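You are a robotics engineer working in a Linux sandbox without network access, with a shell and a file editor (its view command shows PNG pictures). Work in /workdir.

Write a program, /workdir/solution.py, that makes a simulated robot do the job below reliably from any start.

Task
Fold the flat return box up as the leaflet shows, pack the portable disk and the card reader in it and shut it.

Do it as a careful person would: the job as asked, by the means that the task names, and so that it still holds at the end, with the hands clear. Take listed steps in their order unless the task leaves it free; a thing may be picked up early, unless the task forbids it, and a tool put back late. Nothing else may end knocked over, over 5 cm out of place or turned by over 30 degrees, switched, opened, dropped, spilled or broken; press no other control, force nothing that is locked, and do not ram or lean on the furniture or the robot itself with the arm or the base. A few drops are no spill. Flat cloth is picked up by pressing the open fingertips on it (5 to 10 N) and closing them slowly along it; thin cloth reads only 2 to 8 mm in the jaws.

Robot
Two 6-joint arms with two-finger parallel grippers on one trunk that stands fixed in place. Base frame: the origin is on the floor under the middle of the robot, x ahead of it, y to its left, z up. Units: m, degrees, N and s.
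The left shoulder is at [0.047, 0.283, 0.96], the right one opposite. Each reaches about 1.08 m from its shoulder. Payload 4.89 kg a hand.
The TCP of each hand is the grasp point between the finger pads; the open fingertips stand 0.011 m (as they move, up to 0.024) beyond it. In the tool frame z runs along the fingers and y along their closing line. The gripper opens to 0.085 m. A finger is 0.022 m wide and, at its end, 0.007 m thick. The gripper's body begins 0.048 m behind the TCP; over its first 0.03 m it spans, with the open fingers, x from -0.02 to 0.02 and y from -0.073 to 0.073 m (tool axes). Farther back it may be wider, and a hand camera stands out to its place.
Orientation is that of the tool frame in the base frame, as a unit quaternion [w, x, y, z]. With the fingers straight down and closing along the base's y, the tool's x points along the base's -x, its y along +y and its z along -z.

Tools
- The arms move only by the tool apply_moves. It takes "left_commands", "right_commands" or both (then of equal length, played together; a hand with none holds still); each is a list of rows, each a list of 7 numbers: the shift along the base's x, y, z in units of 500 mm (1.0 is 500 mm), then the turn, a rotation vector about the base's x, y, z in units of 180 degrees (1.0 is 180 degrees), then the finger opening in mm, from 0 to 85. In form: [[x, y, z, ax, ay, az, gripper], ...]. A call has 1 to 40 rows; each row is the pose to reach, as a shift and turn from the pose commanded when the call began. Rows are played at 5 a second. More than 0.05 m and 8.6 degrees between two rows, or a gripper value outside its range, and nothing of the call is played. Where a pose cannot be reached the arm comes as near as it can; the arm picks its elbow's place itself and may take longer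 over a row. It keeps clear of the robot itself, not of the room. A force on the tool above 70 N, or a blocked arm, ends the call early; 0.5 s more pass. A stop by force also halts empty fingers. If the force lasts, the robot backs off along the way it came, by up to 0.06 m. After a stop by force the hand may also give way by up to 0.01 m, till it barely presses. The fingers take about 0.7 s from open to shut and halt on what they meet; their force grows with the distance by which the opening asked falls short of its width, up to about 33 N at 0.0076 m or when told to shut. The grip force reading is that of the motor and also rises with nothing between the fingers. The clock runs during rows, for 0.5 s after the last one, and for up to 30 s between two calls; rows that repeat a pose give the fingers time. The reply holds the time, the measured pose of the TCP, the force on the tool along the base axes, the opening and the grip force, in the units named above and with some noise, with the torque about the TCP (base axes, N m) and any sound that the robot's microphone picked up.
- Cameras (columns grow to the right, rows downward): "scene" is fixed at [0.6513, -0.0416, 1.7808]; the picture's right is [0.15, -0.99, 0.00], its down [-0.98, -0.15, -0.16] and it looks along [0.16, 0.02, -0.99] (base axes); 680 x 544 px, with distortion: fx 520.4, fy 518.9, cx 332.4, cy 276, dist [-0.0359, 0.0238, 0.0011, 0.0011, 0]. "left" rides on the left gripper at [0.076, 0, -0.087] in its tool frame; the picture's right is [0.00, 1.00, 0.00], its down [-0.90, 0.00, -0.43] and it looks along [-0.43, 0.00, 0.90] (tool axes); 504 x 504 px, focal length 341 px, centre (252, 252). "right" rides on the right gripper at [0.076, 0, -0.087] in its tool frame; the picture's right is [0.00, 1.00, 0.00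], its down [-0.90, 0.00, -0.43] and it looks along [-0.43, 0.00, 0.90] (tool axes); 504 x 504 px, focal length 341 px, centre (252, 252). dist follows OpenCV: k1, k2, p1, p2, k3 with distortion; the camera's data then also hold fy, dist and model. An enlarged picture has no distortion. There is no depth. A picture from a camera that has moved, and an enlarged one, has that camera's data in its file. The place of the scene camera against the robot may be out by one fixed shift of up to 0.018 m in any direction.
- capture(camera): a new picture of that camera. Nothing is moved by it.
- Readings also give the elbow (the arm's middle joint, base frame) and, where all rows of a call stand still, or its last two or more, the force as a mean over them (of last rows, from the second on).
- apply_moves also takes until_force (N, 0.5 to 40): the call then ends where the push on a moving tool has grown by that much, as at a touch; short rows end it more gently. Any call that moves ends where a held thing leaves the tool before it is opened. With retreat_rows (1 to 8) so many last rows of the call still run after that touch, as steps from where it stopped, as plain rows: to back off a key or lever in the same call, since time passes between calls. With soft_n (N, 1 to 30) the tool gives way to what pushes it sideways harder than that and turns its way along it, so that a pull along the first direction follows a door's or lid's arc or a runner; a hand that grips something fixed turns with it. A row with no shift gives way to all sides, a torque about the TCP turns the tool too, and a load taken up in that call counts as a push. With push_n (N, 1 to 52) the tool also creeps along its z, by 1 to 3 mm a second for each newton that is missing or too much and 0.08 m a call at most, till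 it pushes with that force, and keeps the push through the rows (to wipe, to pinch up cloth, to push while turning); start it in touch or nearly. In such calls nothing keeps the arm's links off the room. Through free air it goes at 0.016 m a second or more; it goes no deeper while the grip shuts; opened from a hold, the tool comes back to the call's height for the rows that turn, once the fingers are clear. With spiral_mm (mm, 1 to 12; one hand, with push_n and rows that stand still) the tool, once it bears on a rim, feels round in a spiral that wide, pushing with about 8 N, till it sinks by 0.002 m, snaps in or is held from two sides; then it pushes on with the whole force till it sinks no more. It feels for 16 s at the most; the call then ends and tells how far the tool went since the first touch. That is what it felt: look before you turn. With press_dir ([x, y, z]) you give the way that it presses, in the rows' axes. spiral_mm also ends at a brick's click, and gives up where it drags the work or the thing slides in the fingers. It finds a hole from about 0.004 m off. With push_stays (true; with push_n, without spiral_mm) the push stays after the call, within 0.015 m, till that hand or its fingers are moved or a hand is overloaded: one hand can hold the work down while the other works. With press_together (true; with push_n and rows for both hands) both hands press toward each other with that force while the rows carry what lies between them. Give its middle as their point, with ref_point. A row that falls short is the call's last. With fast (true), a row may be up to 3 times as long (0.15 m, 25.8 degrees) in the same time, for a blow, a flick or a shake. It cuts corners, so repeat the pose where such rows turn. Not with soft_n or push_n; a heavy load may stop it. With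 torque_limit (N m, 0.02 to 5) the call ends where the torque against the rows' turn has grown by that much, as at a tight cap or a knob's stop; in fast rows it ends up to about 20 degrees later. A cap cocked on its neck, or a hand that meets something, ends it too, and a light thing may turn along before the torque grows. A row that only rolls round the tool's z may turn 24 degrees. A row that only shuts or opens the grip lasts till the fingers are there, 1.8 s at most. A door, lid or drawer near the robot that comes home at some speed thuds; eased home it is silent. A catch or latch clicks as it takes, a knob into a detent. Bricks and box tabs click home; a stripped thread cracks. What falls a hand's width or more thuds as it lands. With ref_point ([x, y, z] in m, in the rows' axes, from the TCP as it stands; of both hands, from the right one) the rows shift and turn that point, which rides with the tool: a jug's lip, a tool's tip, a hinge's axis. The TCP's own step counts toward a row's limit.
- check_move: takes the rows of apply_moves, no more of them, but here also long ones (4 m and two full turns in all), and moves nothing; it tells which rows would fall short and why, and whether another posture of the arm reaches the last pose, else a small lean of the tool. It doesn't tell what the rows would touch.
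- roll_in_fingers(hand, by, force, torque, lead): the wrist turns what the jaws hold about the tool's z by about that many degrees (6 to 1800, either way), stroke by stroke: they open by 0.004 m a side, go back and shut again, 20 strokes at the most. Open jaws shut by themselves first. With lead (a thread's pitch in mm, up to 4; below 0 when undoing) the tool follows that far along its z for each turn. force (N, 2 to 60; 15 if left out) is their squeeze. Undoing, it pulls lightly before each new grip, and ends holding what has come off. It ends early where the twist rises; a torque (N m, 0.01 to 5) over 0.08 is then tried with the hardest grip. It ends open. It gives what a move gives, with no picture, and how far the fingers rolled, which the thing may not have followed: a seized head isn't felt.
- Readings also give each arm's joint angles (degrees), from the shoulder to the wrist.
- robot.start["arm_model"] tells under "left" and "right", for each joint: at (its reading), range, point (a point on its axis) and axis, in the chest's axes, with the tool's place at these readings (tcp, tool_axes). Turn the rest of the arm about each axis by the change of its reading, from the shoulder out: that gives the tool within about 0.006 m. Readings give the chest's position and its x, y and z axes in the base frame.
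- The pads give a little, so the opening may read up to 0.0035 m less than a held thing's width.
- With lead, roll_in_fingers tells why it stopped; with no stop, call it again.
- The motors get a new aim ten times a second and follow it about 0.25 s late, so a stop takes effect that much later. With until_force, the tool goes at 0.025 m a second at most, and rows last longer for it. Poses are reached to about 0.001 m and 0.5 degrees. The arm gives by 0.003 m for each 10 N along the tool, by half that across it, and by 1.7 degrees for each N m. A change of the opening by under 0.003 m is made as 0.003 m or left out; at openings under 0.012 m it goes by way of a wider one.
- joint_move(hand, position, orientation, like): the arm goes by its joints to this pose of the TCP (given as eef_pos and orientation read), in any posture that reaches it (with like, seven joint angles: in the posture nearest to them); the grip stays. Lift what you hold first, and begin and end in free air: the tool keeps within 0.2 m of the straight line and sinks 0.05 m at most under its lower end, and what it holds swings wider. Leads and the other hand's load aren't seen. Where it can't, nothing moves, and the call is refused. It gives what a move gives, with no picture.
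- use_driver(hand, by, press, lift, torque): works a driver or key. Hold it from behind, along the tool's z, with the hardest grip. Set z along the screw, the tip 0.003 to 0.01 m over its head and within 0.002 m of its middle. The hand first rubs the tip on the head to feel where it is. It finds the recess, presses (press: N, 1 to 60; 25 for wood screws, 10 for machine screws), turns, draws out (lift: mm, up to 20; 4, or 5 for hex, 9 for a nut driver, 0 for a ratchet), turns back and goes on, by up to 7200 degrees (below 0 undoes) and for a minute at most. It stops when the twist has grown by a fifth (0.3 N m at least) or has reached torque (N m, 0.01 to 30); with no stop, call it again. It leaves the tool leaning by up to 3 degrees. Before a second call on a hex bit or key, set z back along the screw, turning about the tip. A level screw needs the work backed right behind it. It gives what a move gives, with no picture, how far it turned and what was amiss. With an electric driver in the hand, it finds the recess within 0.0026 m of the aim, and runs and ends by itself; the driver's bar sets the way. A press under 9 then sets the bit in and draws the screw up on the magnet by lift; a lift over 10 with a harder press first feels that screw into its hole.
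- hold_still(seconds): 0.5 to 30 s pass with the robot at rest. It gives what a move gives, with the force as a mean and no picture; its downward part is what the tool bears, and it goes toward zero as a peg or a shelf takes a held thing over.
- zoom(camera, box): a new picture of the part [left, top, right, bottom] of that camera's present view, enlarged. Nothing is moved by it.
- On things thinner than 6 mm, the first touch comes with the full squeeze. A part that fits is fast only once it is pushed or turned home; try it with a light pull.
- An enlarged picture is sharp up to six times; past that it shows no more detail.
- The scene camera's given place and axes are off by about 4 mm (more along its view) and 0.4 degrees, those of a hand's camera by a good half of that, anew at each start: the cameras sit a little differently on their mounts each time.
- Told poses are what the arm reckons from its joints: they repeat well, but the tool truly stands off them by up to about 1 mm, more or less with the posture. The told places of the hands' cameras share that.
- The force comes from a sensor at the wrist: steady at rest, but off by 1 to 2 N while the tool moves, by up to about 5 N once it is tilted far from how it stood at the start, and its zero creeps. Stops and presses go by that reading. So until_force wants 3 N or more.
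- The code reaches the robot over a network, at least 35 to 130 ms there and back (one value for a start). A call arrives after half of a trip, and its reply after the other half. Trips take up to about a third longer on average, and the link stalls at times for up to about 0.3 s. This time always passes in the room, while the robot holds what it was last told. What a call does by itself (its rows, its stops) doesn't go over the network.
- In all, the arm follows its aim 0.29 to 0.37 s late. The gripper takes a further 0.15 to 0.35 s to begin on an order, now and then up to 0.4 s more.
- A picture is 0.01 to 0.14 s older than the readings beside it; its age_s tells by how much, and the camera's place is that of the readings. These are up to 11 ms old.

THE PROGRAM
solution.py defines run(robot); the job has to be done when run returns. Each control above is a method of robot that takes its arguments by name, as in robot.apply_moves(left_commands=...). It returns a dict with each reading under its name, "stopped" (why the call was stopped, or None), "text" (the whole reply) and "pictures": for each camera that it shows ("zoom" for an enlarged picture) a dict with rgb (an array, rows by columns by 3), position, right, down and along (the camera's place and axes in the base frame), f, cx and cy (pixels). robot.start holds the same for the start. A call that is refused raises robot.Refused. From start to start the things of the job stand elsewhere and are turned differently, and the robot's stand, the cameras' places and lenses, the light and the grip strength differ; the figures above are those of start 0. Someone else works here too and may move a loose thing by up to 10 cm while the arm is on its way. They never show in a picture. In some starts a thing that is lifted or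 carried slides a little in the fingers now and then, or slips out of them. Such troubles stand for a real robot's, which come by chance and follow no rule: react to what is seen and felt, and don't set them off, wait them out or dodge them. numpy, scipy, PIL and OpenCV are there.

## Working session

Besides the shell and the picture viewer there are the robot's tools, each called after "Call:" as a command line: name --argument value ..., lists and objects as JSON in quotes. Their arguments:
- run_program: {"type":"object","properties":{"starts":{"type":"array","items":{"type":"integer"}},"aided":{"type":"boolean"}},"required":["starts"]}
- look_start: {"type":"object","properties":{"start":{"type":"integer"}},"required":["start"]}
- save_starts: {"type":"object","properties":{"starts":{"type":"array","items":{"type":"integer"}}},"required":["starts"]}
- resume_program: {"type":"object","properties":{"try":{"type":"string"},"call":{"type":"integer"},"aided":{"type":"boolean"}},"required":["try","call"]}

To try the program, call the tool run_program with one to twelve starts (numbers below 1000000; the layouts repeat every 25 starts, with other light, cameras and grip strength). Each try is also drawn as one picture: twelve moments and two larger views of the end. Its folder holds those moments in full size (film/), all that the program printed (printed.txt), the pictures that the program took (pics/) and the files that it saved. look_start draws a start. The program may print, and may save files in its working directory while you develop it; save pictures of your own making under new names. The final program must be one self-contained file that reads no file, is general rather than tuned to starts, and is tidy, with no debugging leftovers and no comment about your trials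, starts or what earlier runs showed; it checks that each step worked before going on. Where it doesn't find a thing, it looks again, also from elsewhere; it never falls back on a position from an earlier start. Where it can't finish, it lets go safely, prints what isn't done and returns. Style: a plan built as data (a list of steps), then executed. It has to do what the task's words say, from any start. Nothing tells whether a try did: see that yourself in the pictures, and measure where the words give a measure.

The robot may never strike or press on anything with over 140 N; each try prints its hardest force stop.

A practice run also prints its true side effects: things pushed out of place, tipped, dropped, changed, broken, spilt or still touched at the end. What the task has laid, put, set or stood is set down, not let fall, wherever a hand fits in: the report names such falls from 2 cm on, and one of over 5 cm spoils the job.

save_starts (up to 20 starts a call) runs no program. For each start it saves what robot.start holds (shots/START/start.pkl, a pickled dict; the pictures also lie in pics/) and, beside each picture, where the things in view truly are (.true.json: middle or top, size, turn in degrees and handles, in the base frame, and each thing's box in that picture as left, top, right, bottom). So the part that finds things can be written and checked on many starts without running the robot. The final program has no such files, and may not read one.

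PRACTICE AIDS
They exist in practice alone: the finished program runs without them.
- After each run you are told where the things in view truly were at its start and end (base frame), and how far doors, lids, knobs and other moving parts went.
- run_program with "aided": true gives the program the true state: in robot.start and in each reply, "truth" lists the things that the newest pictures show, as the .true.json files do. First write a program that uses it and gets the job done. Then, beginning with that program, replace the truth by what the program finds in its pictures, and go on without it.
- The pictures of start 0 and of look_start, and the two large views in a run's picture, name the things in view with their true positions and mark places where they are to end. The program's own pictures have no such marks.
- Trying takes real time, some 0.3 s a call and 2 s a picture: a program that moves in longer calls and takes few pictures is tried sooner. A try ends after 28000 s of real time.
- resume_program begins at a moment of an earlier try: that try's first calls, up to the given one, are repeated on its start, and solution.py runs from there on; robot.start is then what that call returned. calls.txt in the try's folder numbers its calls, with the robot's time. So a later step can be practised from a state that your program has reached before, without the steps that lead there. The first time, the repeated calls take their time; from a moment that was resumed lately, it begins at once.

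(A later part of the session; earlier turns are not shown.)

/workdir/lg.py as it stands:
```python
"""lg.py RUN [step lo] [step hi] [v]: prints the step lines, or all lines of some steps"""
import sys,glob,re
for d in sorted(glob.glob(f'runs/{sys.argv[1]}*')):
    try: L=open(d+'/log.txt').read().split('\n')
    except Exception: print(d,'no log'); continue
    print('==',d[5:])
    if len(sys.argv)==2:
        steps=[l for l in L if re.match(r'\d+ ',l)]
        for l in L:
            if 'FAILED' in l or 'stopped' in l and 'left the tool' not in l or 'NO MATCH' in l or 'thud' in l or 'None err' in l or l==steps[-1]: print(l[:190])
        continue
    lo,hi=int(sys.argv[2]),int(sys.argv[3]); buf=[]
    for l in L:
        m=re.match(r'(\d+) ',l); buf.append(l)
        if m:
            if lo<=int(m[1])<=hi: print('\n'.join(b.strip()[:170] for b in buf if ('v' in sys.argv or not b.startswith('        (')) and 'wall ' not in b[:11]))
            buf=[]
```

Call:
run_program --starts '[29,50,41,48,43,28,30,31]' --aided true

```text
start 29: the program ran to its end; ended at 526 s after 201 calls; force stops 0; side effects: none; picture: runs/055_start29/film.png
truly, at the start (base frame, m): flat return box middle [0.823, 0.153, 0.741], turned 41.0 degrees; portable disk middle [0.842, -0.132, 0.748], turned -28.0 degrees; flat return box inside top [0.822, 0.154, 0.743], turned 41.0 degrees; card reader middle [1.021, -0.198, 0.748], turned -165.0 degrees; flat return box left lid wing middle [0.608, 0.237, 0.741], turned to 0.0 degrees (shut 90.0, open 0.0); flat return box left back ear middle [0.667, 0.153, 0.741], turned to 0.0 degrees (shut 90.0, open 0.0); flat return box lid middle [0.691, 0.305, 0.741], turned to -0.0 degrees (shut 90.0, open 0.0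); flat return box left side middle [0.734, 0.075, 0.741], turned to 0.0 degrees (shut 90.0, open 0.0); flat return box lid flap middle [0.63, 0.375, 0.741], turned to 0.0 degrees (shut 90.0, open 0.0); flat return box back wall middle [0.755, 0.231, 0.741], turned to -0.0 degrees (shut 90.0, open 0.0); flat return box left front ear middle [0.801, -0.002, 0.741], turned to -0.0 degrees (shut 90.0, open 0.0)
truly, at the end (base frame, m): flat return box middle [0.767, 0.122, 0.742], turned 0.0 degrees; portable disk middle [0.842, -0.132, 0.748], turned -28.0 degrees; flat return box inside top [0.767, 0.123, 0.743], turned 0.0 degrees; card reader middle [1.021, -0.198, 0.748], turned -165.0 degrees; flat return box left lid wing middle [0.659, 0.326, 0.742], turned to 0.4 degrees (shut 90.0, open 0.0); flat return box lid flap middle [0.766, 0.403, 0.762], turned to 66.2 degrees (shut 90.0, open 0.0); flat return box lid middle [0.766, 0.323, 0.741], turned to 0.1 degrees (shut 90.0, open 0.0); laser pickup middle [0.728, 0.75, 0.745], turned -80.0 degrees; flat return box left back ear middle [0.704, 0.196, 0.768], turned to 87.5 degrees (shut 90.0, open 0.0); flat return box wall top middle [0.767, 0.048, 0.795], turned to 85.9 degrees (shut 90.0, open 0.0); flat return box back wall middle [0.766, 0.225, 0.742], turned to -0.1 degrees (shut 90.0, open 0.0); flat return box front wall middle [0.767, 0.045, 0.768], turned to 89.5 degrees (shut 90.0, open 0.0); spindle platter middle [0.828, 0.73, 0.745], turned -90.0 degrees; flat return box inner wall middle [0.767, 0.052, 0.769], turned to 93.3 degrees (shut 90.0, open 0.0); flat return box right lid wing middle [0.873, 0.326, 0.742], turned to 0.3 degrees (shut 90.0, open 0.0)
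truly, parts that move: flat return box left lid wing turns from 90 (shut) to 0 (open) degrees: 0 at the start, 0 to 0.4 on the way, 0.4 at the end; flat return box left back ear turns from 90 (shut) to 0 (open) degrees: 0 at the start, -78.9 to 88.1 on the way, 87.5 at the end; flat return box lid turns from 90 (shut) to 0 (open) degrees: -0 at the start, -0.2 to 0.1 on the way, 0.1 at the end; flat return box left side turns from 90 (shut) to 0 (open) degrees: 0 at the start, 0 to 161.6 on the way, 89.7 at the end; flat return box lid flap turns from 90 (shut) to 0 (open) degrees: 0 at the start, 0 to 129 on the way, 66.2 at the end; flat return box back wall turns from 90 (shut) to 0 (open) degrees: -0 at the start, -0.5 to 0.2 on the way, -0.1 at the end; flat return box left front ear turns from 90 (shut) to 0 (open) degrees: -0 at the start, -78.8 to 90.1 on the way, 89.6 at the end; flat return box right lid wing turns from 90 (shut) to 0 (open) degrees: 0 at the start, 0 to 0.3 on the way, 0.3 at the end
Could not crease the near wing: the table is not where it was felt before.
Could not crease the near wing: the table is not where it was felt before.
Could not crease the near wing: the table is not where it was felt before.
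Not done: crease the near wing; crease the far wing; raise the lid; pack the portable disk; make room beside the disk; pack the card reader; shut the box.

start 50: the program ran to its end; ended at 607 s after 238 calls; force stops 0; side effects: none; picture: runs/055_start50/film.png
truly, at the start (base frame, m): flat return box middle [0.817, 0.13, 0.741], turned -15.0 degrees; portable disk middle [0.735, -0.142, 0.748], turned -48.0 degrees; flat return box inside top [0.817, 0.131, 0.743], turned -15.0 degrees; card reader middle [0.958, -0.103, 0.748], turned 65.0 degrees; flat return box left back ear middle [0.728, 0.259, 0.741], turned to 0.0 degrees (shut 90.0, open 0.0); flat return box left side middle [0.702, 0.16, 0.741], turned to -0.0 degrees (shut 90.0, open 0.0); flat return box left lid wing middle [0.765, 0.355, 0.741], turned to 0.0 degrees (shut 90.0, open 0.0); flat return box inner wall middle [0.775, -0.028, 0.741], turned to -0.0 degrees (shut 90.0, open 0.0); flat return box wall top middle [0.783, 0.001, 0.741], turned to -0.0 degrees (shut 90.0, open 0.0); flat return box left front ear middle [0.676, 0.06, 0.741], turned to -0.0 degrees (shut 90.0, open 0.0); flat return box back wall middle [0.843, 0.229, 0.741], turned to -0.0 degrees (shut 90.0, open 0.0); flat return box lid middle [0.868, 0.324, 0.741], turned to 0.0 degrees (shut 90.0, open 0.0); flat return box front wall middle [0.79, 0.03, 0.741], turned to -0.0 degrees (shut 90.0, open 0.0); flat return box right front ear middle [0.905, 0.0, 0.741], turned to -0.0 degrees (shut 90.0, open 0.0); flat return box lid flap middle [0.891, 0.415, 0.741], turned to 0.0 degrees (shut 90.0, open 0.0)
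truly, at the end (base frame, m): flat return box middle [0.766, 0.122, 0.742], turned 0.0 degrees; portable disk middle [0.735, -0.142, 0.748], turned -48.0 degrees; flat return box inside top [0.766, 0.123, 0.743], turned 0.0 degrees; card reader middle [0.958, -0.103, 0.748], turned 65.0 degrees; flat return box left lid wing middle [0.659, 0.326, 0.742], turned to 0.3 degrees (shut 90.0, open 0.0); flat return box lid flap middle [0.766, 0.403, 0.762], turned to 66.7 degrees (shut 90.0, open 0.0); flat return box lid middle [0.766, 0.323, 0.741], turned to 0.1 degrees (shut 90.0, open 0.0); laser pickup middle [0.728, 0.75, 0.745], turned -80.0 degrees; flat return box left back ear middle [0.704, 0.196, 0.768], turned to 87.6 degrees (shut 90.0, open 0.0); flat return box wall top middle [0.766, 0.048, 0.795], turned to 86.0 degrees (shut 90.0, open 0.0); flat return box back wall middle [0.766, 0.225, 0.742], turned to -0.1 degrees (shut 90.0, open 0.0); flat return box front wall middle [0.766, 0.045, 0.768], turned to 89.5 degrees (shut 90.0, open 0.0); spindle platter middle [0.828, 0.73, 0.745], turned -90.0 degrees; flat return box right lid wing middle [0.873, 0.326, 0.742], turned to 0.3 degrees (shut 90.0, open 0.0)
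truly, parts that move: flat return box left back ear turns from 90 (shut) to 0 (open) degrees: 0 at the start, -78.8 to 88.1 on the way, 87.6 at the end; flat return box left side turns from 90 (shut) to 0 (open) degrees: -0 at the start, -0 to 161.6 on the way, 89.8 at the end; flat return box left lid wing turns from 90 (shut) to 0 (open) degrees: 0 at the start, 0 to 0.3 on the way, 0.3 at the end; flat return box inner wall turns from 90 (shut) to 0 (open) degrees: -0 at the start, -0.2 to 127.2 on the way, 93.2 at the end; flat return box wall top turns from 90 (shut) to 0 (open) degrees: -0 at the start, -0 to 87.5 on the way, 86 at the end; flat return box left front ear turns from 90 (shut) to 0 (open) degrees: -0 at the start, -78.8 to 105.5 on the way, 89.6 at the end; flat return box back wall turns from 90 (shut) to 0 (open) degrees: -0 at the start, -1 to 0.3 on the way, -0.1 at the end; flat return box lid turns from 90 (shut) to 0 (open) degrees: 0 at the start, -0.3 to 0.1 on the way, 0.1 at the end
Could not lock the front wall: flub.
Could not lock the front wall: the double wall is not between the fingers.
While backing off: the right hand did not get to its place.
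Could not crease the near wing: the table is not where it was felt before.
Could not crease the near wing: the table is not where it was felt before.
Could not crease the near wing: the table is not where it was felt before.
Not done: crease the near wing; crease the far wing; raise the lid; pack the portable disk; make room beside the disk; pack the card reader; shut the box.

start 41: the program ran to its end; ended at 511 s after 198 calls; force stops 0; side effects: none; picture: runs/055_start41/film.png
truly, at the start (base frame, m): flat return box middle [0.812, 0.09, 0.741], turned 1.0 degrees; portable disk middle [0.843, -0.249, 0.748], turned -138.0 degrees; flat return box inside top [0.812, 0.091, 0.743], turned 1.0 degrees; card reader middle [1.024, -0.328, 0.748], turned -61.0 degrees; flat return box left back ear middle [0.692, 0.191, 0.741], turned to 0.0 degrees (shut 90.0, open 0.0); flat return box left lid wing middle [0.702, 0.293, 0.741], turned to 0.0 degrees (shut 90.0, open 0.0); flat return box left side middle [0.693, 0.088, 0.741], turned to 0.0 degrees (shut 90.0, open 0.0); flat return box back wall middle [0.81, 0.193, 0.741], turned to -0.0 degrees (shut 90.0, open 0.0); flat return box lid middle [0.809, 0.291, 0.741], turned to 0.0 degrees (shut 90.0, open 0.0); flat return box left front ear middle [0.695, -0.014, 0.741], turned to -0.0 degrees (shut 90.0, open 0.0); flat return box lid flap middle [0.808, 0.384, 0.741], turned to 0.0 degrees (shut 90.0, open 0.0); flat return box front wall middle [0.813, -0.014, 0.741], turned to -0.0 degrees (shut 90.0, open 0.0); flat return box right lid wing middle [0.916, 0.296, 0.741], turned to 0.0 degrees (shut 90.0, open 0.0); flat return box right back ear middle [0.928, 0.194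, 0.741], turned to 0.0 degrees (shut 90.0, open 0.0); flat return box wall top middle [0.813, -0.043, 0.741], turned to -0.0 degrees (shut 90.0, open 0.0); flat return box right side middle [0.93, 0.091, 0.741], turned to 0.0 degrees (shut 90.0, open 0.0)
truly, at the end (base frame, m): flat return box middle [0.766, 0.123, 0.742], turned 0.0 degrees; portable disk middle [0.843, -0.249, 0.748], turned -138.0 degrees; flat return box inside top [0.766, 0.125, 0.743], turned 0.0 degrees; card reader middle [1.024, -0.328, 0.748], turned -61.0 degrees; flat return box left lid wing middle [0.659, 0.328, 0.742], turned to 0.3 degrees (shut 90.0, open 0.0); flat return box lid flap middle [0.766, 0.405, 0.762], turned to 66.5 degrees (shut 90.0, open 0.0); laser pickup middle [0.728, 0.65, 0.745], turned -80.0 degrees; flat return box lid middle [0.766, 0.325, 0.741], turned to 0.1 degrees (shut 90.0, open 0.0); spindle platter middle [0.828, 0.63, 0.745], turned -90.0 degrees; flat return box left back ear middle [0.704, 0.198, 0.768], turned to 87.6 degrees (shut 90.0, open 0.0); flat return box wall top middle [0.766, 0.05, 0.795], turned to 87.2 degrees (shut 90.0, open 0.0); flat return box back wall middle [0.766, 0.227, 0.742], turned to -0.1 degrees (shut 90.0, open 0.0); flat return box front wall middle [0.766, 0.047, 0.768], turned to 89.5 degrees (shut 90.0, open 0.0); flat return box right lid wing middle [0.873, 0.328, 0.742], turned to 0.3 degrees (shut 90.0, open 0.0); flat return box inner wall middle [0.766, 0.054, 0.769], turned to 92.0 degrees (shut 90.0, open 0.0)
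truly, parts that move: flat return box left back ear turns from 90 (shut) to 0 (open) degrees: 0 at the start, -78.8 to 88.1 on the way, 87.6 at the end; flat return box left lid wing turns from 90 (shut) to 0 (open) degrees: 0 at the start, 0 to 0.3 on the way, 0.3 at the end; flat return box left side turns from 90 (shut) to 0 (open) degrees: 0 at the start, 0 to 161.7 on the way, 89.6 at the end; flat return box back wall turns from 90 (shut) to 0 (open) degrees: -0 at the start, -0.9 to 0.2 on the way, -0.1 at the end; flat return box lid turns from 90 (shut) to 0 (open) degrees: 0 at the start, -0.2 to 0.1 on the way, 0.1 at the end; flat return box left front ear turns from 90 (shut) to 0 (open) degrees: -0 at the start, -78.8 to 90.2 on the way, 89.6 at the end; flat return box lid flap turns from 90 (shut) to 0 (open) degrees: 0 at the start, 0 to 129.4 on the way, 66.5 at the end; flat return box front wall turns from 90 (shut) to 0 (open) degrees: -0 at the start, -0 to 90.5 on the way, 89.5 at the end
Could not crease the near wing: the table is not where it was felt before.
Could not crease the near wing: the table is not where it was felt before.
Could not crease the near wing: the table is not where it was felt before.
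Not done: crease the near wing; crease the far wing; raise the lid; pack the portable disk; make room beside the disk; pack the card reader; shut the box.

start 48: the program ran to its end; ended at 736 s after 277 calls; force stops 0; side effects: none; picture: runs/055_start48/film.png
truly, at the start (base frame, m): flat return box middle [0.78, 0.157, 0.741], turned 17.0 degrees; portable disk middle [0.759, -0.179, 0.748], turned -176.0 degrees; flat return box inside top [0.779, 0.159, 0.743], turned 17.0 degrees; card reader middle [1.009, -0.125, 0.748], turned -66.0 degrees; flat return box left back ear middle [0.636, 0.22, 0.741], turned to 0.0 degrees (shut 90.0, open 0.0); flat return box left lid wing middle [0.616, 0.32, 0.741], turned to 0.0 degrees (shut 90.0, open 0.0); flat return box back wall middle [0.749, 0.256, 0.741], turned to -0.0 degrees (shut 90.0, open 0.0); flat return box lid middle [0.72, 0.349, 0.741], turned to 0.0 degrees (shut 90.0, open 0.0); flat return box left side middle [0.667, 0.122, 0.741], turned to 0.0 degrees (shut 90.0, open 0.0); flat return box lid flap middle [0.692, 0.438, 0.741], turned to 0.0 degrees (shut 90.0, open 0.0); flat return box right lid wing middle [0.821, 0.384, 0.741], turned to 0.0 degrees (shut 90.0, open 0.0); flat return box right back ear middle [0.862, 0.29, 0.741], turned to 0.0 degrees (shut 90.0, open 0.0); flat return box right side middle [0.892, 0.192, 0.741], turned to 0.0 degrees (shut 90.0, open 0.0); flat return box left front ear middle [0.698, 0.024, 0.741], turned to -0.0 degrees (shut 90.0, open 0.0); flat return box front wall middle [0.81, 0.058, 0.741], turned to -0.0 degrees (shut 90.0, open 0.0); flat return box wall top middle [0.819, 0.03, 0.741], turned to -0.0 degrees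 (shut 90.0, open 0.0)
truly, at the end (base frame, m): flat return box middle [0.74, 0.125, 0.741], turned 0.0 degrees; portable disk middle [0.789, 0.125, 0.751], turned 92.0 degrees; flat return box inside top [0.74, 0.127, 0.743], turned 0.0 degrees; card reader middle [1.088, -0.084, 0.748], turned -39.0 degrees; flat return box lid flap middle [0.74, 0.378, 0.85], turned to 63.0 degrees (shut 90.0, open 0.0); flat return box left lid wing middle [0.652, 0.307, 0.816], turned to 86.9 degrees (shut 90.0, open 0.0); flat return box lid middle [0.74, 0.313, 0.797], turned to -0.1 degrees (shut 90.0, open 0.0); laser pickup middle [0.678, 0.75, 0.745], turned -80.0 degrees; flat return box right lid wing middle [0.828, 0.307, 0.816], turned to 88.0 degrees (shut 90.0, open 0.0); flat return box left back ear middle [0.678, 0.199, 0.768], turned to 88.2 degrees (shut 90.0, open 0.0); flat return box left front ear middle [0.678, 0.051, 0.768], turned to 89.6 degrees (shut 90.0, open 0.0); spindle platter middle [0.778, 0.73, 0.745], turned -90.0 degrees; flat return box back wall middle [0.74, 0.225, 0.753], turned to 26.2 degrees (shut 90.0, open 0.0); flat return box wall top middle [0.74, 0.051, 0.795], turned to 89.0 degrees (shut 90.0, open 0.0); flat return box front wall middle [0.74, 0.048, 0.768], turned to 89.5 degrees (shut 90.0, open 0.0); flat return box inner wall middle [0.74, 0.055, 0.769], turned to 90.2 degrees (shut 90.0, open 0.0)
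truly, parts that move: flat return box left back ear turns from 90 (shut) to 0 (open) degrees: 0 at the start, -78.9 to 88.4 on the way, 88.2 at the end; flat return box left lid wing turns from 90 (shut) to 0 (open) degrees: 0 at the start, 0 to 165.8 on the way, 86.9 at the end; flat return box back wall turns from 90 (shut) to 0 (open) degrees: -0 at the start, -1.2 to 35.8 on the way, 26.2 at the end; flat return box lid turns from 90 (shut) to 0 (open) degrees: 0 at the start, -0.2 to 1.7 on the way, -0.1 at the end; flat return box left side turns from 90 (shut) to 0 (open) degrees: 0 at the start, 0 to 161.6 on the way, 89.4 at the end; flat return box lid flap turns from 90 (shut) to 0 (open) degrees: 0 at the start, 0 to 129 on the way, 63 at the end; flat return box right lid wing turns from 90 (shut) to 0 (open) degrees: 0 at the start, 0 to 168.9 on the way, 88 at the end; flat return box right back ear turns from 90 (shut) to 0 (open) degrees: 0 at the start, -78.5 to 88.5 on the way, 88.4 at the end
Could not pack the portable disk: the portable disk slipped out.
Could not pack the card reader: the card reader cannot be moved to a better place.
Could not pack the card reader: the card reader cannot be moved to a better place.
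Could not pack the card reader: the card reader cannot be moved to a better place.
Not done: pack the card reader; shut the box.

start 43: the program ran to its end; ended at 700 s after 261 calls; force stops 0; side effects: none; picture: runs/055_start43/film.png
truly, at the start (base frame, m): flat return box middle [0.763, 0.172, 0.741], turned -25.0 degrees; portable disk middle [1.008, -0.06, 0.748], turned -59.0 degrees; flat return box inside top [0.764, 0.174, 0.743], turned -25.0 degrees; card reader middle [0.785, -0.098, 0.748], turned -70.0 degrees; flat return box left side middle [0.657, 0.223, 0.741], turned to -0.0 degrees (shut 90.0, open 0.0); flat return box left back ear middle [0.701, 0.315, 0.741], turned to 0.0 degrees (shut 90.0, open 0.0); flat return box left front ear middle [0.613, 0.13, 0.741], turned to -0.0 degrees (shut 90.0, open 0.0); flat return box inner wall middle [0.694, 0.025, 0.741], turned to -0.0 degrees (shut 90.0, open 0.0); flat return box back wall middle [0.808, 0.266, 0.741], turned to -0.0 degrees (shut 90.0, open 0.0); flat return box left lid wing middle [0.754, 0.403, 0.741], turned to 0.0 degrees (shut 90.0, open 0.0); flat return box wall top middle [0.707, 0.052, 0.741], turned to -0.0 degrees (shut 90.0, open 0.0); flat return box front wall middle [0.719, 0.079, 0.741], turned to -0.0 degrees (shut 90.0, open 0.0); flat return box lid middle [0.849, 0.354, 0.741], turned to 0.0 degrees (shut 90.0, open 0.0); flat return box right side middle [0.87, 0.122, 0.741], turned to -0.0 degrees (shut 90.0, open 0.0); flat return box right front ear middle [0.826, 0.029, 0.741], turned to -0.0 degrees (shut 90.0, open 0.0); flat return box right back ear middle [0.914, 0.215, 0.741], turned to 0.0 degrees (shut 90.0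, open 0.0)
truly, at the end (base frame, m): flat return box middle [0.743, 0.125, 0.741], turned -1.0 degrees; portable disk middle [1.058, -0.026, 0.748], turned -42.0 degrees; flat return box inside top [0.743, 0.126, 0.743], turned -1.0 degrees; card reader middle [0.785, -0.098, 0.748], turned -70.0 degrees; flat return box lid flap middle [0.746, 0.376, 0.851], turned to 64.1 degrees (shut 90.0, open 0.0); flat return box left lid wing middle [0.657, 0.308, 0.817], turned to 86.9 degrees (shut 90.0, open 0.0); flat return box lid middle [0.745, 0.313, 0.797], turned to -0.1 degrees (shut 90.0, open 0.0); laser pickup middle [0.678, 0.75, 0.745], turned -80.0 degrees; flat return box right lid wing middle [0.833, 0.306, 0.817], turned to 87.2 degrees (shut 90.0, open 0.0); flat return box left back ear middle [0.682, 0.2, 0.768], turned to 88.0 degrees (shut 90.0, open 0.0); flat return box left front ear middle [0.68, 0.052, 0.768], turned to 89.6 degrees (shut 90.0, open 0.0); spindle platter middle [0.778, 0.73, 0.745], turned -90.0 degrees; flat return box back wall middle [0.744, 0.225, 0.753], turned to 26.6 degrees (shut 90.0, open 0.0); flat return box wall top middle [0.743, 0.051, 0.795], turned to 88.2 degrees (shut 90.0, open 0.0); flat return box front wall middle [0.743, 0.048, 0.768], turned to 89.5 degrees (shut 90.0, open 0.0); flat return box inner wall middle [0.743, 0.055, 0.769], turned to 91.0 degrees (shut 90.0, open 0.0)
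truly, parts that move: flat return box left side turns from 90 (shut) to 0 (open) degrees: -0 at the start, -0 to 161.9 on the way, 89.4 at the end; flat return box left back ear turns from 90 (shut) to 0 (open) degrees: 0 at the start, -78.9 to 88.2 on the way, 88 at the end; flat return box left front ear turns from 90 (shut) to 0 (open) degrees: -0 at the start, -78.8 to 90.1 on the way, 89.6 at the end; flat return box inner wall turns from 90 (shut) to 0 (open) degrees: -0 at the start, -0.2 to 126.5 on the way, 91 at the end; flat return box back wall turns from 90 (shut) to 0 (open) degrees: -0 at the start, -1.2 to 36.7 on the way, 26.6 at the end; flat return box left lid wing turns from 90 (shut) to 0 (open) degrees: 0 at the start, 0 to 165.8 on the way, 86.9 at the end; flat return box wall top turns from 90 (shut) to 0 (open) degrees: -0 at the start, -0 to 90.1 on the way, 88.2 at the end; flat return box front wall turns from 90 (shut) to 0 (open) degrees: -0 at the start, -0 to 90.5 on the way, 89.5 at the end
Could not lock the front wall: flub.
Could not pack the portable disk: the portable disk cannot be moved to a better place.
Could not pack the portable disk: the portable disk cannot be moved to a better place.
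Could not pack the portable disk: the portable disk cannot be moved to a better place.
Not done: pack the portable disk; make room beside the disk; pack the card reader; shut the box.

start 28: the program ran to its end; ended at 1021 s after 418 calls; force stops 0; side effects: none; picture: runs/055_start28/film.png
truly, at the start (base frame, m): flat return box middle [0.776, 0.139, 0.741], turned -5.0 degrees; portable disk middle [0.687, -0.129, 0.748], turned -137.0 degrees; flat return box inside top [0.776, 0.141, 0.743], turned -5.0 degrees; card reader middle [0.783, -0.176, 0.748], turned -90.0 degrees; flat return box left side middle [0.659, 0.15, 0.741], turned to 0.0 degrees (shut 90.0, open 0.0); flat return box left back ear middle [0.668, 0.252, 0.741], turned to 0.0 degrees (shut 90.0, open 0.0); flat return box left front ear middle [0.65, 0.048, 0.741], turned to -0.0 degrees (shut 90.0, open 0.0); flat return box left lid wing middle [0.688, 0.352, 0.741], turned to 0.0 degrees (shut 90.0, open 0.0); flat return box inner wall middle [0.762, -0.023, 0.741], turned to -0.0 degrees (shut 90.0, open 0.0); flat return box back wall middle [0.786, 0.242, 0.741], turned to -0.0 degrees (shut 90.0, open 0.0); flat return box wall top middle [0.764, 0.007, 0.741], turned to -0.0 degrees (shut 90.0, open 0.0); flat return box front wall middle [0.767, 0.036, 0.741], turned to -0.0 degrees (shut 90.0, open 0.0); flat return box lid middle [0.794, 0.34, 0.741], turned to 0.0 degrees (shut 90.0, open 0.0); flat return box right front ear middle [0.885, 0.027, 0.741], turned to -0.0 degrees (shut 90.0, open 0.0); flat return box lid flap middle [0.803, 0.433, 0.741], turned to 0.0 degrees (shut 90.0, open 0.0); flat return box right side middle [0.894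, 0.129, 0.741], turned to 0.0 degrees (shut 90.0, open 0.0)
truly, at the end (base frame, m): flat return box middle [0.74, 0.213, 0.741], turned 0.0 degrees; portable disk middle [0.786, 0.218, 0.751], turned 96.0 degrees; flat return box inside top [0.74, 0.215, 0.743], turned 0.0 degrees; card reader middle [0.8, 0.016, 0.762], turned -173.0 degrees; flat return box left lid wing middle [0.653, 0.397, 0.815], turned to 86.9 degrees (shut 90.0, open 0.0); flat return box lid flap middle [0.741, 0.467, 0.848], turned to 64.3 degrees (shut 90.0, open 0.0); flat return box lid middle [0.741, 0.403, 0.795], turned to -0.2 degrees (shut 90.0, open 0.0); flat return box left back ear middle [0.678, 0.288, 0.768], turned to 88.0 degrees (shut 90.0, open 0.0); flat return box right lid wing middle [0.829, 0.396, 0.815], turned to 88.0 degrees (shut 90.0, open 0.0); flat return box back wall middle [0.741, 0.314, 0.753], turned to 25.6 degrees (shut 90.0, open 0.0); flat return box left side middle [0.648, 0.214, 0.768], turned to 89.6 degrees (shut 90.0, open 0.0); flat return box right back ear middle [0.803, 0.287, 0.768], turned to 88.3 degrees (shut 90.0, open 0.0); flat return box left front ear middle [0.677, 0.14, 0.768], turned to 89.6 degrees (shut 90.0, open 0.0); flat return box wall top middle [0.74, 0.14, 0.795], turned to 86.5 degrees (shut 90.0, open 0.0)
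truly, parts that move: flat return box left side turns from 90 (shut) to 0 (open) degrees: 0 at the start, 0 to 161.7 on the way, 89.6 at the end; flat return box left back ear turns from 90 (shut) to 0 (open) degrees: 0 at the start, -78.8 to 88.3 on the way, 88 at the end; flat return box left front ear turns from 90 (shut) to 0 (open) degrees: -0 at the start, -78.8 to 90.1 on the way, 89.6 at the end; flat return box left lid wing turns from 90 (shut) to 0 (open) degrees: 0 at the start, 0 to 165.4 on the way, 86.9 at the end; flat return box inner wall turns from 90 (shut) to 0 (open) degrees: -0 at the start, -0.3 to 126 on the way, 92.7 at the end; flat return box back wall turns from 90 (shut) to 0 (open) degrees: -0 at the start, -1.1 to 35.9 on the way, 25.6 at the end; flat return box wall top turns from 90 (shut) to 0 (open) degrees: -0 at the start, -0 to 88.2 on the way, 86.5 at the end; flat return box front wall turns from 90 (shut) to 0 (open) degrees: -0 at the start, -0 to 90.5 on the way, 89.5 at the end
Could not pack the portable disk: the portable disk slipped out.
Could not pack the card reader: the card reader slipped out.
Could not pack the card reader: the card reader is not to be seen.
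Could not pack the card reader: the card reader is not to be seen.
Not done: pack the card reader; shut the box.

start 30: the program ran to its end; ended at 637 s after 259 calls; force stops 0; side effects: none; picture: runs/055_start30/film.png
truly, at the start (base frame, m): flat return box middle [0.839, 0.11, 0.741], turned 26.0 degrees; portable disk middle [0.703, -0.127, 0.748], turned -49.0 degrees; flat return box inside top [0.838, 0.112, 0.743], turned 26.0 degrees; card reader middle [0.882, -0.159, 0.748], turned -65.0 degrees; flat return box left lid wing middle [0.653, 0.247, 0.741], turned to 0.0 degrees (shut 90.0, open 0.0); flat return box left back ear middle [0.688, 0.151, 0.741], turned to 0.0 degrees (shut 90.0, open 0.0); flat return box lid middle [0.751, 0.291, 0.741], turned to 0.0 degrees (shut 90.0, open 0.0); flat return box back wall middle [0.794, 0.203, 0.741], turned to -0.0 degrees (shut 90.0, open 0.0); flat return box lid flap middle [0.71, 0.375, 0.741], turned to 0.0 degrees (shut 90.0, open 0.0); flat return box left side middle [0.732, 0.058, 0.741], turned to -0.0 degrees (shut 90.0, open 0.0); flat return box right lid wing middle [0.846, 0.341, 0.741], turned to 0.0 degrees (shut 90.0, open 0.0); flat return box left front ear middle [0.777, -0.034, 0.741], turned to -0.0 degrees (shut 90.0, open 0.0); flat return box right back ear middle [0.9, 0.254, 0.741], turned to 0.0 degrees (shut 90.0, open 0.0); flat return box front wall middle [0.884, 0.017, 0.741], turned to -0.0 degrees (shut 90.0, open 0.0); flat return box right side middle [0.945, 0.162, 0.741], turned to -0.0 degrees (shut 90.0, open 0.0); flat return box inner wall middle [0.91, -0.036, 0.741], turned to -0.0 degrees (shut 90.0, open 0.0)
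truly, at the end (base frame, m): flat return box middle [0.74, 0.125, 0.741], turned 0.0 degrees; portable disk middle [0.743, 0.052, 0.804], turned -78.0 degrees; flat return box inside top [0.74, 0.126, 0.743], turned 0.0 degrees; card reader middle [0.882, -0.159, 0.748], turned -65.0 degrees; flat return box lid flap middle [0.739, 0.376, 0.85], turned to 65.7 degrees (shut 90.0, open 0.0); flat return box left lid wing middle [0.651, 0.307, 0.816], turned to 86.7 degrees (shut 90.0, open 0.0); flat return box lid middle [0.739, 0.313, 0.797], turned to -0.0 degrees (shut 90.0, open 0.0); flat return box right lid wing middle [0.827, 0.307, 0.816], turned to 87.3 degrees (shut 90.0, open 0.0); flat return box left back ear middle [0.677, 0.199, 0.768], turned to 88.3 degrees (shut 90.0, open 0.0); flat return box left front ear middle [0.677, 0.051, 0.768], turned to 89.6 degrees (shut 90.0, open 0.0); flat return box back wall middle [0.74, 0.225, 0.753], turned to 26.3 degrees (shut 90.0, open 0.0); flat return box wall top middle [0.74, 0.051, 0.795], turned to 87.3 degrees (shut 90.0, open 0.0); flat return box front wall middle [0.74, 0.048, 0.768], turned to 89.5 degrees (shut 90.0, open 0.0); flat return box inner wall middle [0.74, 0.055, 0.769], turned to 91.9 degrees (shut 90.0, open 0.0); flat return box left side middle [0.648, 0.124, 0.768], turned to 89.2 degrees (shut 90.0, open 0.0); flat return box right back ear middle [0.802, 0.199, 0.768], turned to 88.4 degrees (shut 90.0, open 0.0)
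truly, parts that move: flat return box left lid wing turns from 90 (shut) to 0 (open) degrees: 0 at the start, 0 to 165.6 on the way, 86.7 at the end; flat return box left back ear turns from 90 (shut) to 0 (open) degrees: 0 at the start, -78.4 to 88.4 on the way, 88.3 at the end; flat return box lid turns from 90 (shut) to 0 (open) degrees: 0 at the start, -0.2 to 2.4 on the way, -0 at the end; flat return box back wall turns from 90 (shut) to 0 (open) degrees: -0 at the start, -1 to 34.7 on the way, 26.3 at the end; flat return box lid flap turns from 90 (shut) to 0 (open) degrees: 0 at the start, 0 to 128.7 on the way, 65.7 at the end; flat return box left side turns from 90 (shut) to 0 (open) degrees: -0 at the start, -0 to 161.3 on the way, 89.2 at the end; flat return box right lid wing turns from 90 (shut) to 0 (open) degrees: 0 at the start, 0 to 166.6 on the way, 87.3 at the end; flat return box left front ear turns from 90 (shut) to 0 (open) degrees: -0 at the start, -78.5 to 90.7 on the way, 89.6 at the end
Could not pack the portable disk: the portable disk slipped out.
Could not pack the portable disk: the portable disk is not in the box.
Could not pack the portable disk: the portable disk is not in the box.
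Not done: pack the portable disk; make room beside the disk; pack the card reader; shut the box.

start 31: the program ran to its end; ended at 134 s after 47 calls; force stops 0; side effects: none; picture: runs/055_start31/film.png
truly, at the start (base frame, m): flat return box middle [0.74, 0.161, 0.741], turned 12.0 degrees; portable disk middle [0.684, -0.104, 0.748], turned -57.0 degrees; flat return box inside top [0.74, 0.163, 0.743], turned 12.0 degrees; card reader middle [0.814, -0.102, 0.748], turned -121.0 degrees; flat return box lid middle [0.697, 0.357, 0.741], turned to -0.0 degrees (shut 90.0, open 0.0); flat return box back wall middle [0.718, 0.262, 0.741], turned to -0.0 degrees (shut 90.0, open 0.0); flat return box right lid wing middle [0.801, 0.384, 0.741], turned to 0.0 degrees (shut 90.0, open 0.0); flat return box left lid wing middle [0.591, 0.337, 0.741], turned to 0.0 degrees (shut 90.0, open 0.0); flat return box lid flap middle [0.676, 0.449, 0.741], turned to 0.0 degrees (shut 90.0, open 0.0); flat return box right back ear middle [0.833, 0.287, 0.741], turned to 0.0 degrees (shut 90.0, open 0.0); flat return box left back ear middle [0.603, 0.236, 0.741], turned to 0.0 degrees (shut 90.0, open 0.0); flat return box inner wall middle [0.775, 0.002, 0.741], turned to -0.0 degrees (shut 90.0, open 0.0); flat return box left front ear middle [0.647, 0.035, 0.741], turned to -0.0 degrees (shut 90.0, open 0.0); flat return box wall top middle [0.769, 0.031, 0.741], turned to -0.0 degrees (shut 90.0, open 0.0); flat return box right side middle [0.856, 0.187, 0.741], turned to -0.0 degrees (shut 90.0, open 0.0); flat return box left side middle [0.625, 0.135, 0.741], turned to 0.0 degrees (shut 90.0, open 0.0)
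truly, at the end (base frame, m): flat return box middle [0.741, 0.161, 0.741], turned 13.0 degrees; portable disk middle [0.684, -0.104, 0.748], turned -57.0 degrees; flat return box inside top [0.741, 0.163, 0.743], turned 13.0 degrees; card reader middle [0.814, -0.102, 0.748], turned -121.0 degrees; flat return box lid flap middle [0.677, 0.449, 0.742], turned to -0.0 degrees (shut 90.0, open 0.0); flat return box left lid wing middle [0.592, 0.337, 0.742], turned to -0.0 degrees (shut 90.0, open 0.0); flat return box lid middle [0.697, 0.358, 0.742], turned to -0.0 degrees (shut 90.0, open 0.0); flat return box right lid wing middle [0.801, 0.384, 0.742], turned to 0.0 degrees (shut 90.0, open 0.0); flat return box left back ear middle [0.604, 0.235, 0.742], turned to 0.0 degrees (shut 90.0, open 0.0); laser pickup middle [0.678, 0.75, 0.745], turned -80.0 degrees; flat return box back wall middle [0.719, 0.262, 0.742], turned to 0.0 degrees (shut 90.0, open 0.0); flat return box left front ear middle [0.649, 0.035, 0.742], turned to 0.0 degrees (shut 90.0, open 0.0); spindle platter middle [0.778, 0.73, 0.745], turned -90.0 degrees; flat return box inner wall middle [0.777, 0.003, 0.742], turned to -0.0 degrees (shut 90.0, open 0.0); flat return box right back ear middle [0.834, 0.287, 0.742], turned to 0.0 degrees (shut 90.0, open 0.0); flat return box wall top middle [0.77, 0.031, 0.742], turned to -0.0 degrees (shut 90.0, open 0.0)
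truly, parts that move: flat return box lid turns from 90 (shut) to 0 (open) degrees: -0 at the start, -0 to -0 on the way, -0 at the end; flat return box back wall turns from 90 (shut) to 0 (open) degrees: -0 at the start, -0 to -0 on the way, 0 at the end; flat return box right lid wing turns from 90 (shut) to 0 (open) degrees: 0 at the start, 0 to 0 on the way, 0 at the end; flat return box left lid wing turns from 90 (shut) to 0 (open) degrees: 0 at the start, 0 to 0 on the way, -0 at the end; flat return box lid flap turns from 90 (shut) to 0 (open) degrees: 0 at the start, 0 to 0 on the way, -0 at the end; flat return box right back ear turns from 90 (shut) to 0 (open) degrees: 0 at the start, 0 to 0 on the way, 0 at the end; flat return box left back ear turns from 90 (shut) to 0 (open) degrees: 0 at the start, 0 to 0 on the way, 0 at the end; flat return box inner wall turns from 90 (shut) to 0 (open) degrees: -0 at the start, -0 to -0 on the way, -0 at the end
Could not fold up the near side: the table is not where it was felt before.
Could not fold up the near side: the table is not where it was felt before.
Could not fold up the near side: the table is not where it was felt before.
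Not done: fold up the near side; bring the box within reach; fold up the other side; turn the back ears in; turn the front ears in; set the sides upright; clear the work place; crease the inner wall; lock the front wall; bring the lid within reach; crease the flap; crease the near wing; crease the far wing; raise the lid; pack the portable disk; make room beside the disk; pack the card reader; shut the box.
```

```bash
cd /workdir && for s in 29 41 31; do grep -B2 "FAILED" runs/055_start$s/log.txt | cut -c1-110 | head -7; done; grep -h -B1 ") touch" runs/054_start47/log.txt | head -12; grep -h ") touch" runs/055*/log.txt | grep -v "touch$" | cut -c1-90 | head -30
```

```text
        (173) travel l [-147.5  221.2    4. ] F [ 0.1 -0.2  1.4] gap 0.0
        (174) touch l [-147.1  221.4   -5.8] F [0.  0.5 0.7] gap 0.0
12 crease the near wing FAILED [174] Trouble('the table is not where it was felt before') line [923, 878, 22]
--
        (185) travel l [-147.5  221.6    3.1] F [0.1 0.1 0.7] gap 0.0
        (186) touch l [-146.9  221.7   -6.2] F [-0.   0.4  0.5] gap 0.0
12 crease the near wing FAILED [186] Trouble('the table is not where it was felt before') line [923, 878, 22]
        (170) travel l [-147.8  222.1    4.4] F [-0.2  0.3  1.3] gap 0.0
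        (171) touch l [-147.1  222.5   -5.9] F [-0.   0.7  0.6] gap 0.0
12 crease the near wing FAILED [171] Trouble('the table is not where it was felt before') line [923, 878, 22]
--
        (182) travel l [-148.   222.5    3. ] F [-0.1  0.6  0.4] gap 0.0
        (183) touch l [-147.1  222.6   -6.7] F [0.7 0.7 0.3] gap 0.0
12 crease the near wing FAILED [183] Trouble('the table is not where it was felt before') line [923, 878, 22]
        (25) travel l [-159.9   24.8    3.6] F [-0.3 -0.  -0.1] gap 0.0
        (26) touch l [-159.4   24.9   -6.7] F [-0.4  0.2  0.4] gap 0.0
1 fold up the near side FAILED [26] Trouble('the table is not where it was felt before') line [958, 923, 878]
--
        (34) travel l [-159.1   25.6    4. ] F [-0.5  0.2 -0.2] gap 0.0
        (35) touch l [-159.1   25.4   -5.5] F [0.  0.2 0.2] gap 0.0
1 fold up the near side FAILED [35] Trouble('the table is not where it was felt before') line [958, 923, 878]
        (6) travel l [-48.   28.5  14.5] F [ 0.7 -0.   0.3] gap 0.0
        (7) touch l [-48.1  28.7   3.5] F [ 0.7 -0.3  1. ] gap 0.0 touch
--
        (25) travel l [-160.2   25.2    3.1] F [ 0.7 -0.3  0.7] gap 0.0
        (26) touch l [-159.9   25.9   -2.8] F [-0.1 -0.2 -0.1] gap 0.0
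--
        (52) travel l [160.1  25.4   4.2] F [-0.2  0.1  0.4] gap 0.0
        (53) touch l [159.9  25.8  -0.4] F [-0.7 -1.1  1.4] gap 0.0 touch
--
        (99) travel r [  62.8 -197.6   26.4] F [ 0.2 -0.5  0.8] gap 24.1
        (100) touch r [  62.5 -197.7    4.4] F [-0.   0.1  0.9] gap 24.1
--
        (231) touch r [ -57.7 -255.1    1.6] F [1.  0.2 1.5] gap 74.0
        (262) touch r [ -37.4 -194.8    1.3] F [1.7 0.9 1.6] gap 74.0
        (282) touch r [-22.3   4.    9.1] F [1.9 1.5 1.3] gap 0.0
        (298) touch r [  38.8 -235.6    2.1] F [2.  0.9 0.5] gap 66.4
        (174) touch l [-147.1  221.4   -5.8] F [0.  0.5 0.7] gap 0.0
        (186) touch l [-146.9  221.7   -6.2] F [-0.   0.4  0.5] gap 0.0
        (198) touch l [-146.7  222.3   -6.5] F [-0.1  0.4  1. ] gap 0.0
        (231) touch r [ -33.3 -249.4    1.4] F [-0.4  0.1  1.3] gap 74.1
        (26) touch l [-159.4   24.9   -6.7] F [-0.4  0.2  0.4] gap 0.0
        (35) touch l [-159.1   25.4   -5.5] F [0.  0.2 0.2] gap 0.0
        (44) touch l [-159.7   24.6   -5.9] F [-0.2 -0.2  0.1] gap 0.0
        (171) touch l [-147.1  222.5   -5.9] F [-0.   0.7  0.6] gap 0.0
        (183) touch l [-147.1  222.6   -6.7] F [0.7 0.7 0.3] gap 0.0
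        (195) touch l [-146.7  221.7   -6.2] F [0.5 0.6 0.8] gap 0.0
        (241) touch r [ 294.2 -215.2   10.4] F [-1.1  1.2  0.1] gap 0.0
        (216) touch r [  18.5 -299.8    1.8] F [0.4 0.4 0.6] gap 74.8
        (235) touch r [  8.7 -45.3   4.5] F [ 0.4  0.2 -0.5] gap 68.4
        (243) touch r [-35.4   2.    8.4] F [ 0.2  0.1 -0.3] gap 0.0
        (258) touch r [ 320.3 -269.4   11.6] F [ 1.3 -3.3 -1. ] gap 0.0
        (211) touch l [-147.1  222.7   -5.8] F [-0.2 -0.6  0. ] gap 0.0
        (223) touch l [-148.   222.2   -6.4] F [ 0.5 -0.3  0.6] gap 0.0
        (235) touch l [-147.6  222.2   -5.9] F [-0.2 -0.5  0.3] gap 0.0
```

```bash
cd /workdir && python3 lg.py 055_start50 9 9 v | cut -c1-150 | tail -62
```

```text
9 lock the front wall FAILED [124] Trouble('flub') line [1030, 1030, 1667]
(125) travel r [-206.2 -488.4  230.5] F [-0.1  0.7  0.8] gap 0.0
(126) ease_off l [ 1.4 46.1 34.3] F [ 0.2  0.8 -0.3] gap 0.0
(127) travel l [-212.   270.9  230.7] F [ 0.8 -0.2 -0.5] gap 0.0
(128) travel l [ -0.4  59.9 189. ] F [ 1.  -0.5 -0.1] gap 0.0
[129] match l fw 34 iw 80 ls 87 rs 86 [770.4 227.5  -0.7] err [-0.8  1.2  0.1] | fw 31 iw 44 lbe 88 lfe 88 ls 86 rbe 88 rfe 87 rs 85 wt 4
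(130) travel l [ 0.4 45.2 10.4] F [-0.1  1.   0.1] gap 0.0
(131) press l [ 0.5 45.6  3.5] F [-6.3  0.5 26. ] gap 0.0
(132) travel r [ -31.9 -134.3  189.9] F [-0.5  1.   1.1] gap 0.0
[133] NO MATCH r fw 34 iw 80 ls 87 rs 86 [770.4 227.5  -0.7] err [-1.2  1.2  0.1] | fw 31 iw 44 lbe 88 lfe 88 ls 86 rbe 88 rfe 87 rs 85
[134] match r fw 31 iw 81 ls 87 rs 85 [770.3 227.5  -0.7] err [-1.3  1.2  0. ] | fw 31 iw 44 lbe 88 lfe 88 ls 86 rbe 88 rfe 87 rs 85
front wall 6..14
(135) travel r [   0.7 -195.2   21.4] F [1.4 0.2 1.7] gap 0.0
(136) lock_front r [   0.1 -135.4   30.5] F [ 1.8 -0.1  2. ] gap 0.0
(137) lock_front r [   0.5 -123.8   45.7] F [ 1.3 -0.9  0.3] gap 0.0
(138) lock_front r [   0.4 -100.6   61.3] F [ 2.4 -2.1  2.9] gap 0.0
(139) lock_front r [   0.9 -114.5   52.1] F [ 1.8 -1.7  5.2] gap 41.6
(140) lock_front r [   0.8 -101.6   47.5] F [ 2.6 -1.7  4.8] gap 41.6
(141) lock_front r [  0.9 -86.2  48.5] F [ 3.6 -1.2  3.2] gap 41.6
(142) lock_front r [  2.9 -68.3  51.3] F [ 5.9 -3.4 12.3] gap 43.9
(143) lock_front r [  4.2 -63.1  48. ] F [ 8.6 -1.6 15.9] gap 42.8
(144) lock_front r [  4.3 -64.6  44.3] F [ 6.5 -2.4 24.9] gap 39.6
(145) lock_front r [  4.6 -65.   41.4] F [10.3  8.  30. ] gap 38.0
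(146) lock_front r [  6.4 -65.   35. ] F [20.9 27.2 28.2] gap 39.6
(147) lock_front r [  6.1 -65.2  34.3] F [17.9 23.7 28. ] gap 40.5
9 lock the front wall FAILED [147] Trouble('the double wall is not between the fingers') line [1033, 22]
(148) set_jaws r [  5.9 -64.9  35.7] F [-1.1  0.1  3.3] gap 59.6
(149) travel r [-210.  -498.4  208.8] F [-0.4  0.9  0.8] gap 0.0
(150) ease_off l [-0.6 44.7 34.8] F [-0.   0.9 -0.5] gap 0.0
(151) travel l [-213.2  270.4  230.5] F [ 0.4 -0.8 -0.3] gap 0.0
(152) travel l [  0.2  59.6 188.8] F [ 0.8 -0.6  0.1] gap 0.0
[153] match l fw 50 iw 80 ls 87 rs 86 [771.  227.5  -1. ] err [-0.6  1.4  0.2] | fw 51 iw 76 lbe 88 lfe 88 ls 86 rbe 88 rfe 87 rs 85 wt 4
(154) travel l [ 0.  44.8 10.7] F [0.2 1.1 0.9] gap 0.0
(155) press l [-0.5 45.   3.7] F [-6.9 -1.  25.9] gap 0.0
(156) travel r [ -31.3 -134.8  190.2] F [-0.1  0.8  1.1] gap 0.0
[157] NO MATCH r fw 50 iw 80 ls 87 rs 86 [771.  227.5  -1. ] err [-1.4  1.2  0.1] | fw 51 iw 76 lbe 88 lfe 88 ls 86 rbe 88 rfe 87 rs 85 wt 4
[158] match r fw 50 iw 80 ls 86 rs 86 [770.9 227.3  -1.1] err [-1.5  1.1  0. ] | fw 51 iw 76 lbe 88 lfe 88 ls 86 rbe 88 rfe 87 rs 85 wt 4
front wall 50..52
(159) travel r [   0.3 -158.2   52. ] F [0.9 0.8 2.8] gap 0.0
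(160) lock_front r [  0.3 -98.1  61.5] F [ 0.9 -1.6  3.7] gap 0.0
(161) lock_front r [   0.2 -100.8   60.5] F [ 1.  -0.9  3. ] gap 0.0
(162) lock_front r [   0.7 -100.5   60.7] F [ 1.9 -0.4  4.6] gap 0.0
(163) lock_front r [   0.3 -113.3   50.1] F [2.4 0.3 4.3] gap 41.6
(164) lock_front r [   0.4 -100.5   46.5] F [ 2.4 -0.1  3.1] gap 41.6
(165) lock_front r [  0.1 -85.4  47.7] F [ 2.6 -1.   4.1] gap 41.6
(166) lock_front r [  0.9 -66.5  45.6] F [ 0.8 -3.3  4.9] gap 42.3
(167) lock_front r [  0.4 -62.2  38.7] F [ 1.6 -2.4  3.4] gap 36.8
(168) lock_front r [  0.3 -63.3  31.9] F [ 0.3 -1.9  6. ] gap 32.0
(169) lock_front r [  0.4 -66.4  28.4] F [ 0.2 -1.9 12.3] gap 24.4
(170) lock_front r [  0.3 -71.6  23.4] F [-2.7  0.7 15.1] gap 14.5
(171) lock_front r [  0.4 -73.9  19.5] F [-2.3 -4.8 11.3] gap 9.2
(172) set_jaws r [ -0.  -72.1  19.3] F [0.2 2.8 1.6] gap 12.4
(173) ease_off l [-0.3 45.2 34.6] F [0.6 0.9 0.5] gap 0.0
(174) lock_front l [ 45.1 -73.9  66.5] F [ 1.  -0.5  0.8] gap 0.0
(175) press l [ 45.2 -73.4  57.8] F [-5.9  1.5 27.6] gap 0.0
(176) set_jaws r [  0.9 -75.1  19.2] F [ 0.8 -3.5  1.8] gap 9.2
[177] heard click, click
(177) set_jaws r [  1.  -74.9  19.3] F [-0.9 -0.6  1.8] gap 12.0
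(178) set_jaws r [  0.9 -75.   18.9] F [-0.9  0.1  1.6] gap 29.9
(179) ease_off l [ 44.8 -73.9  84.6] F [ 0.5 -0.4 -0.1] gap 0.0
(180) lock_front l [ 45.5  59.2 150.4] F [ 0.  -1.   0.3] gap 0.0
9 k the front wall [180] 455s room -7 err [-1.5  1.1  0. ] | fw 51 iw 76 lbe 88 lfe 88 ls 86 rbe 88 rfe 87 rs 85 wt 4
```

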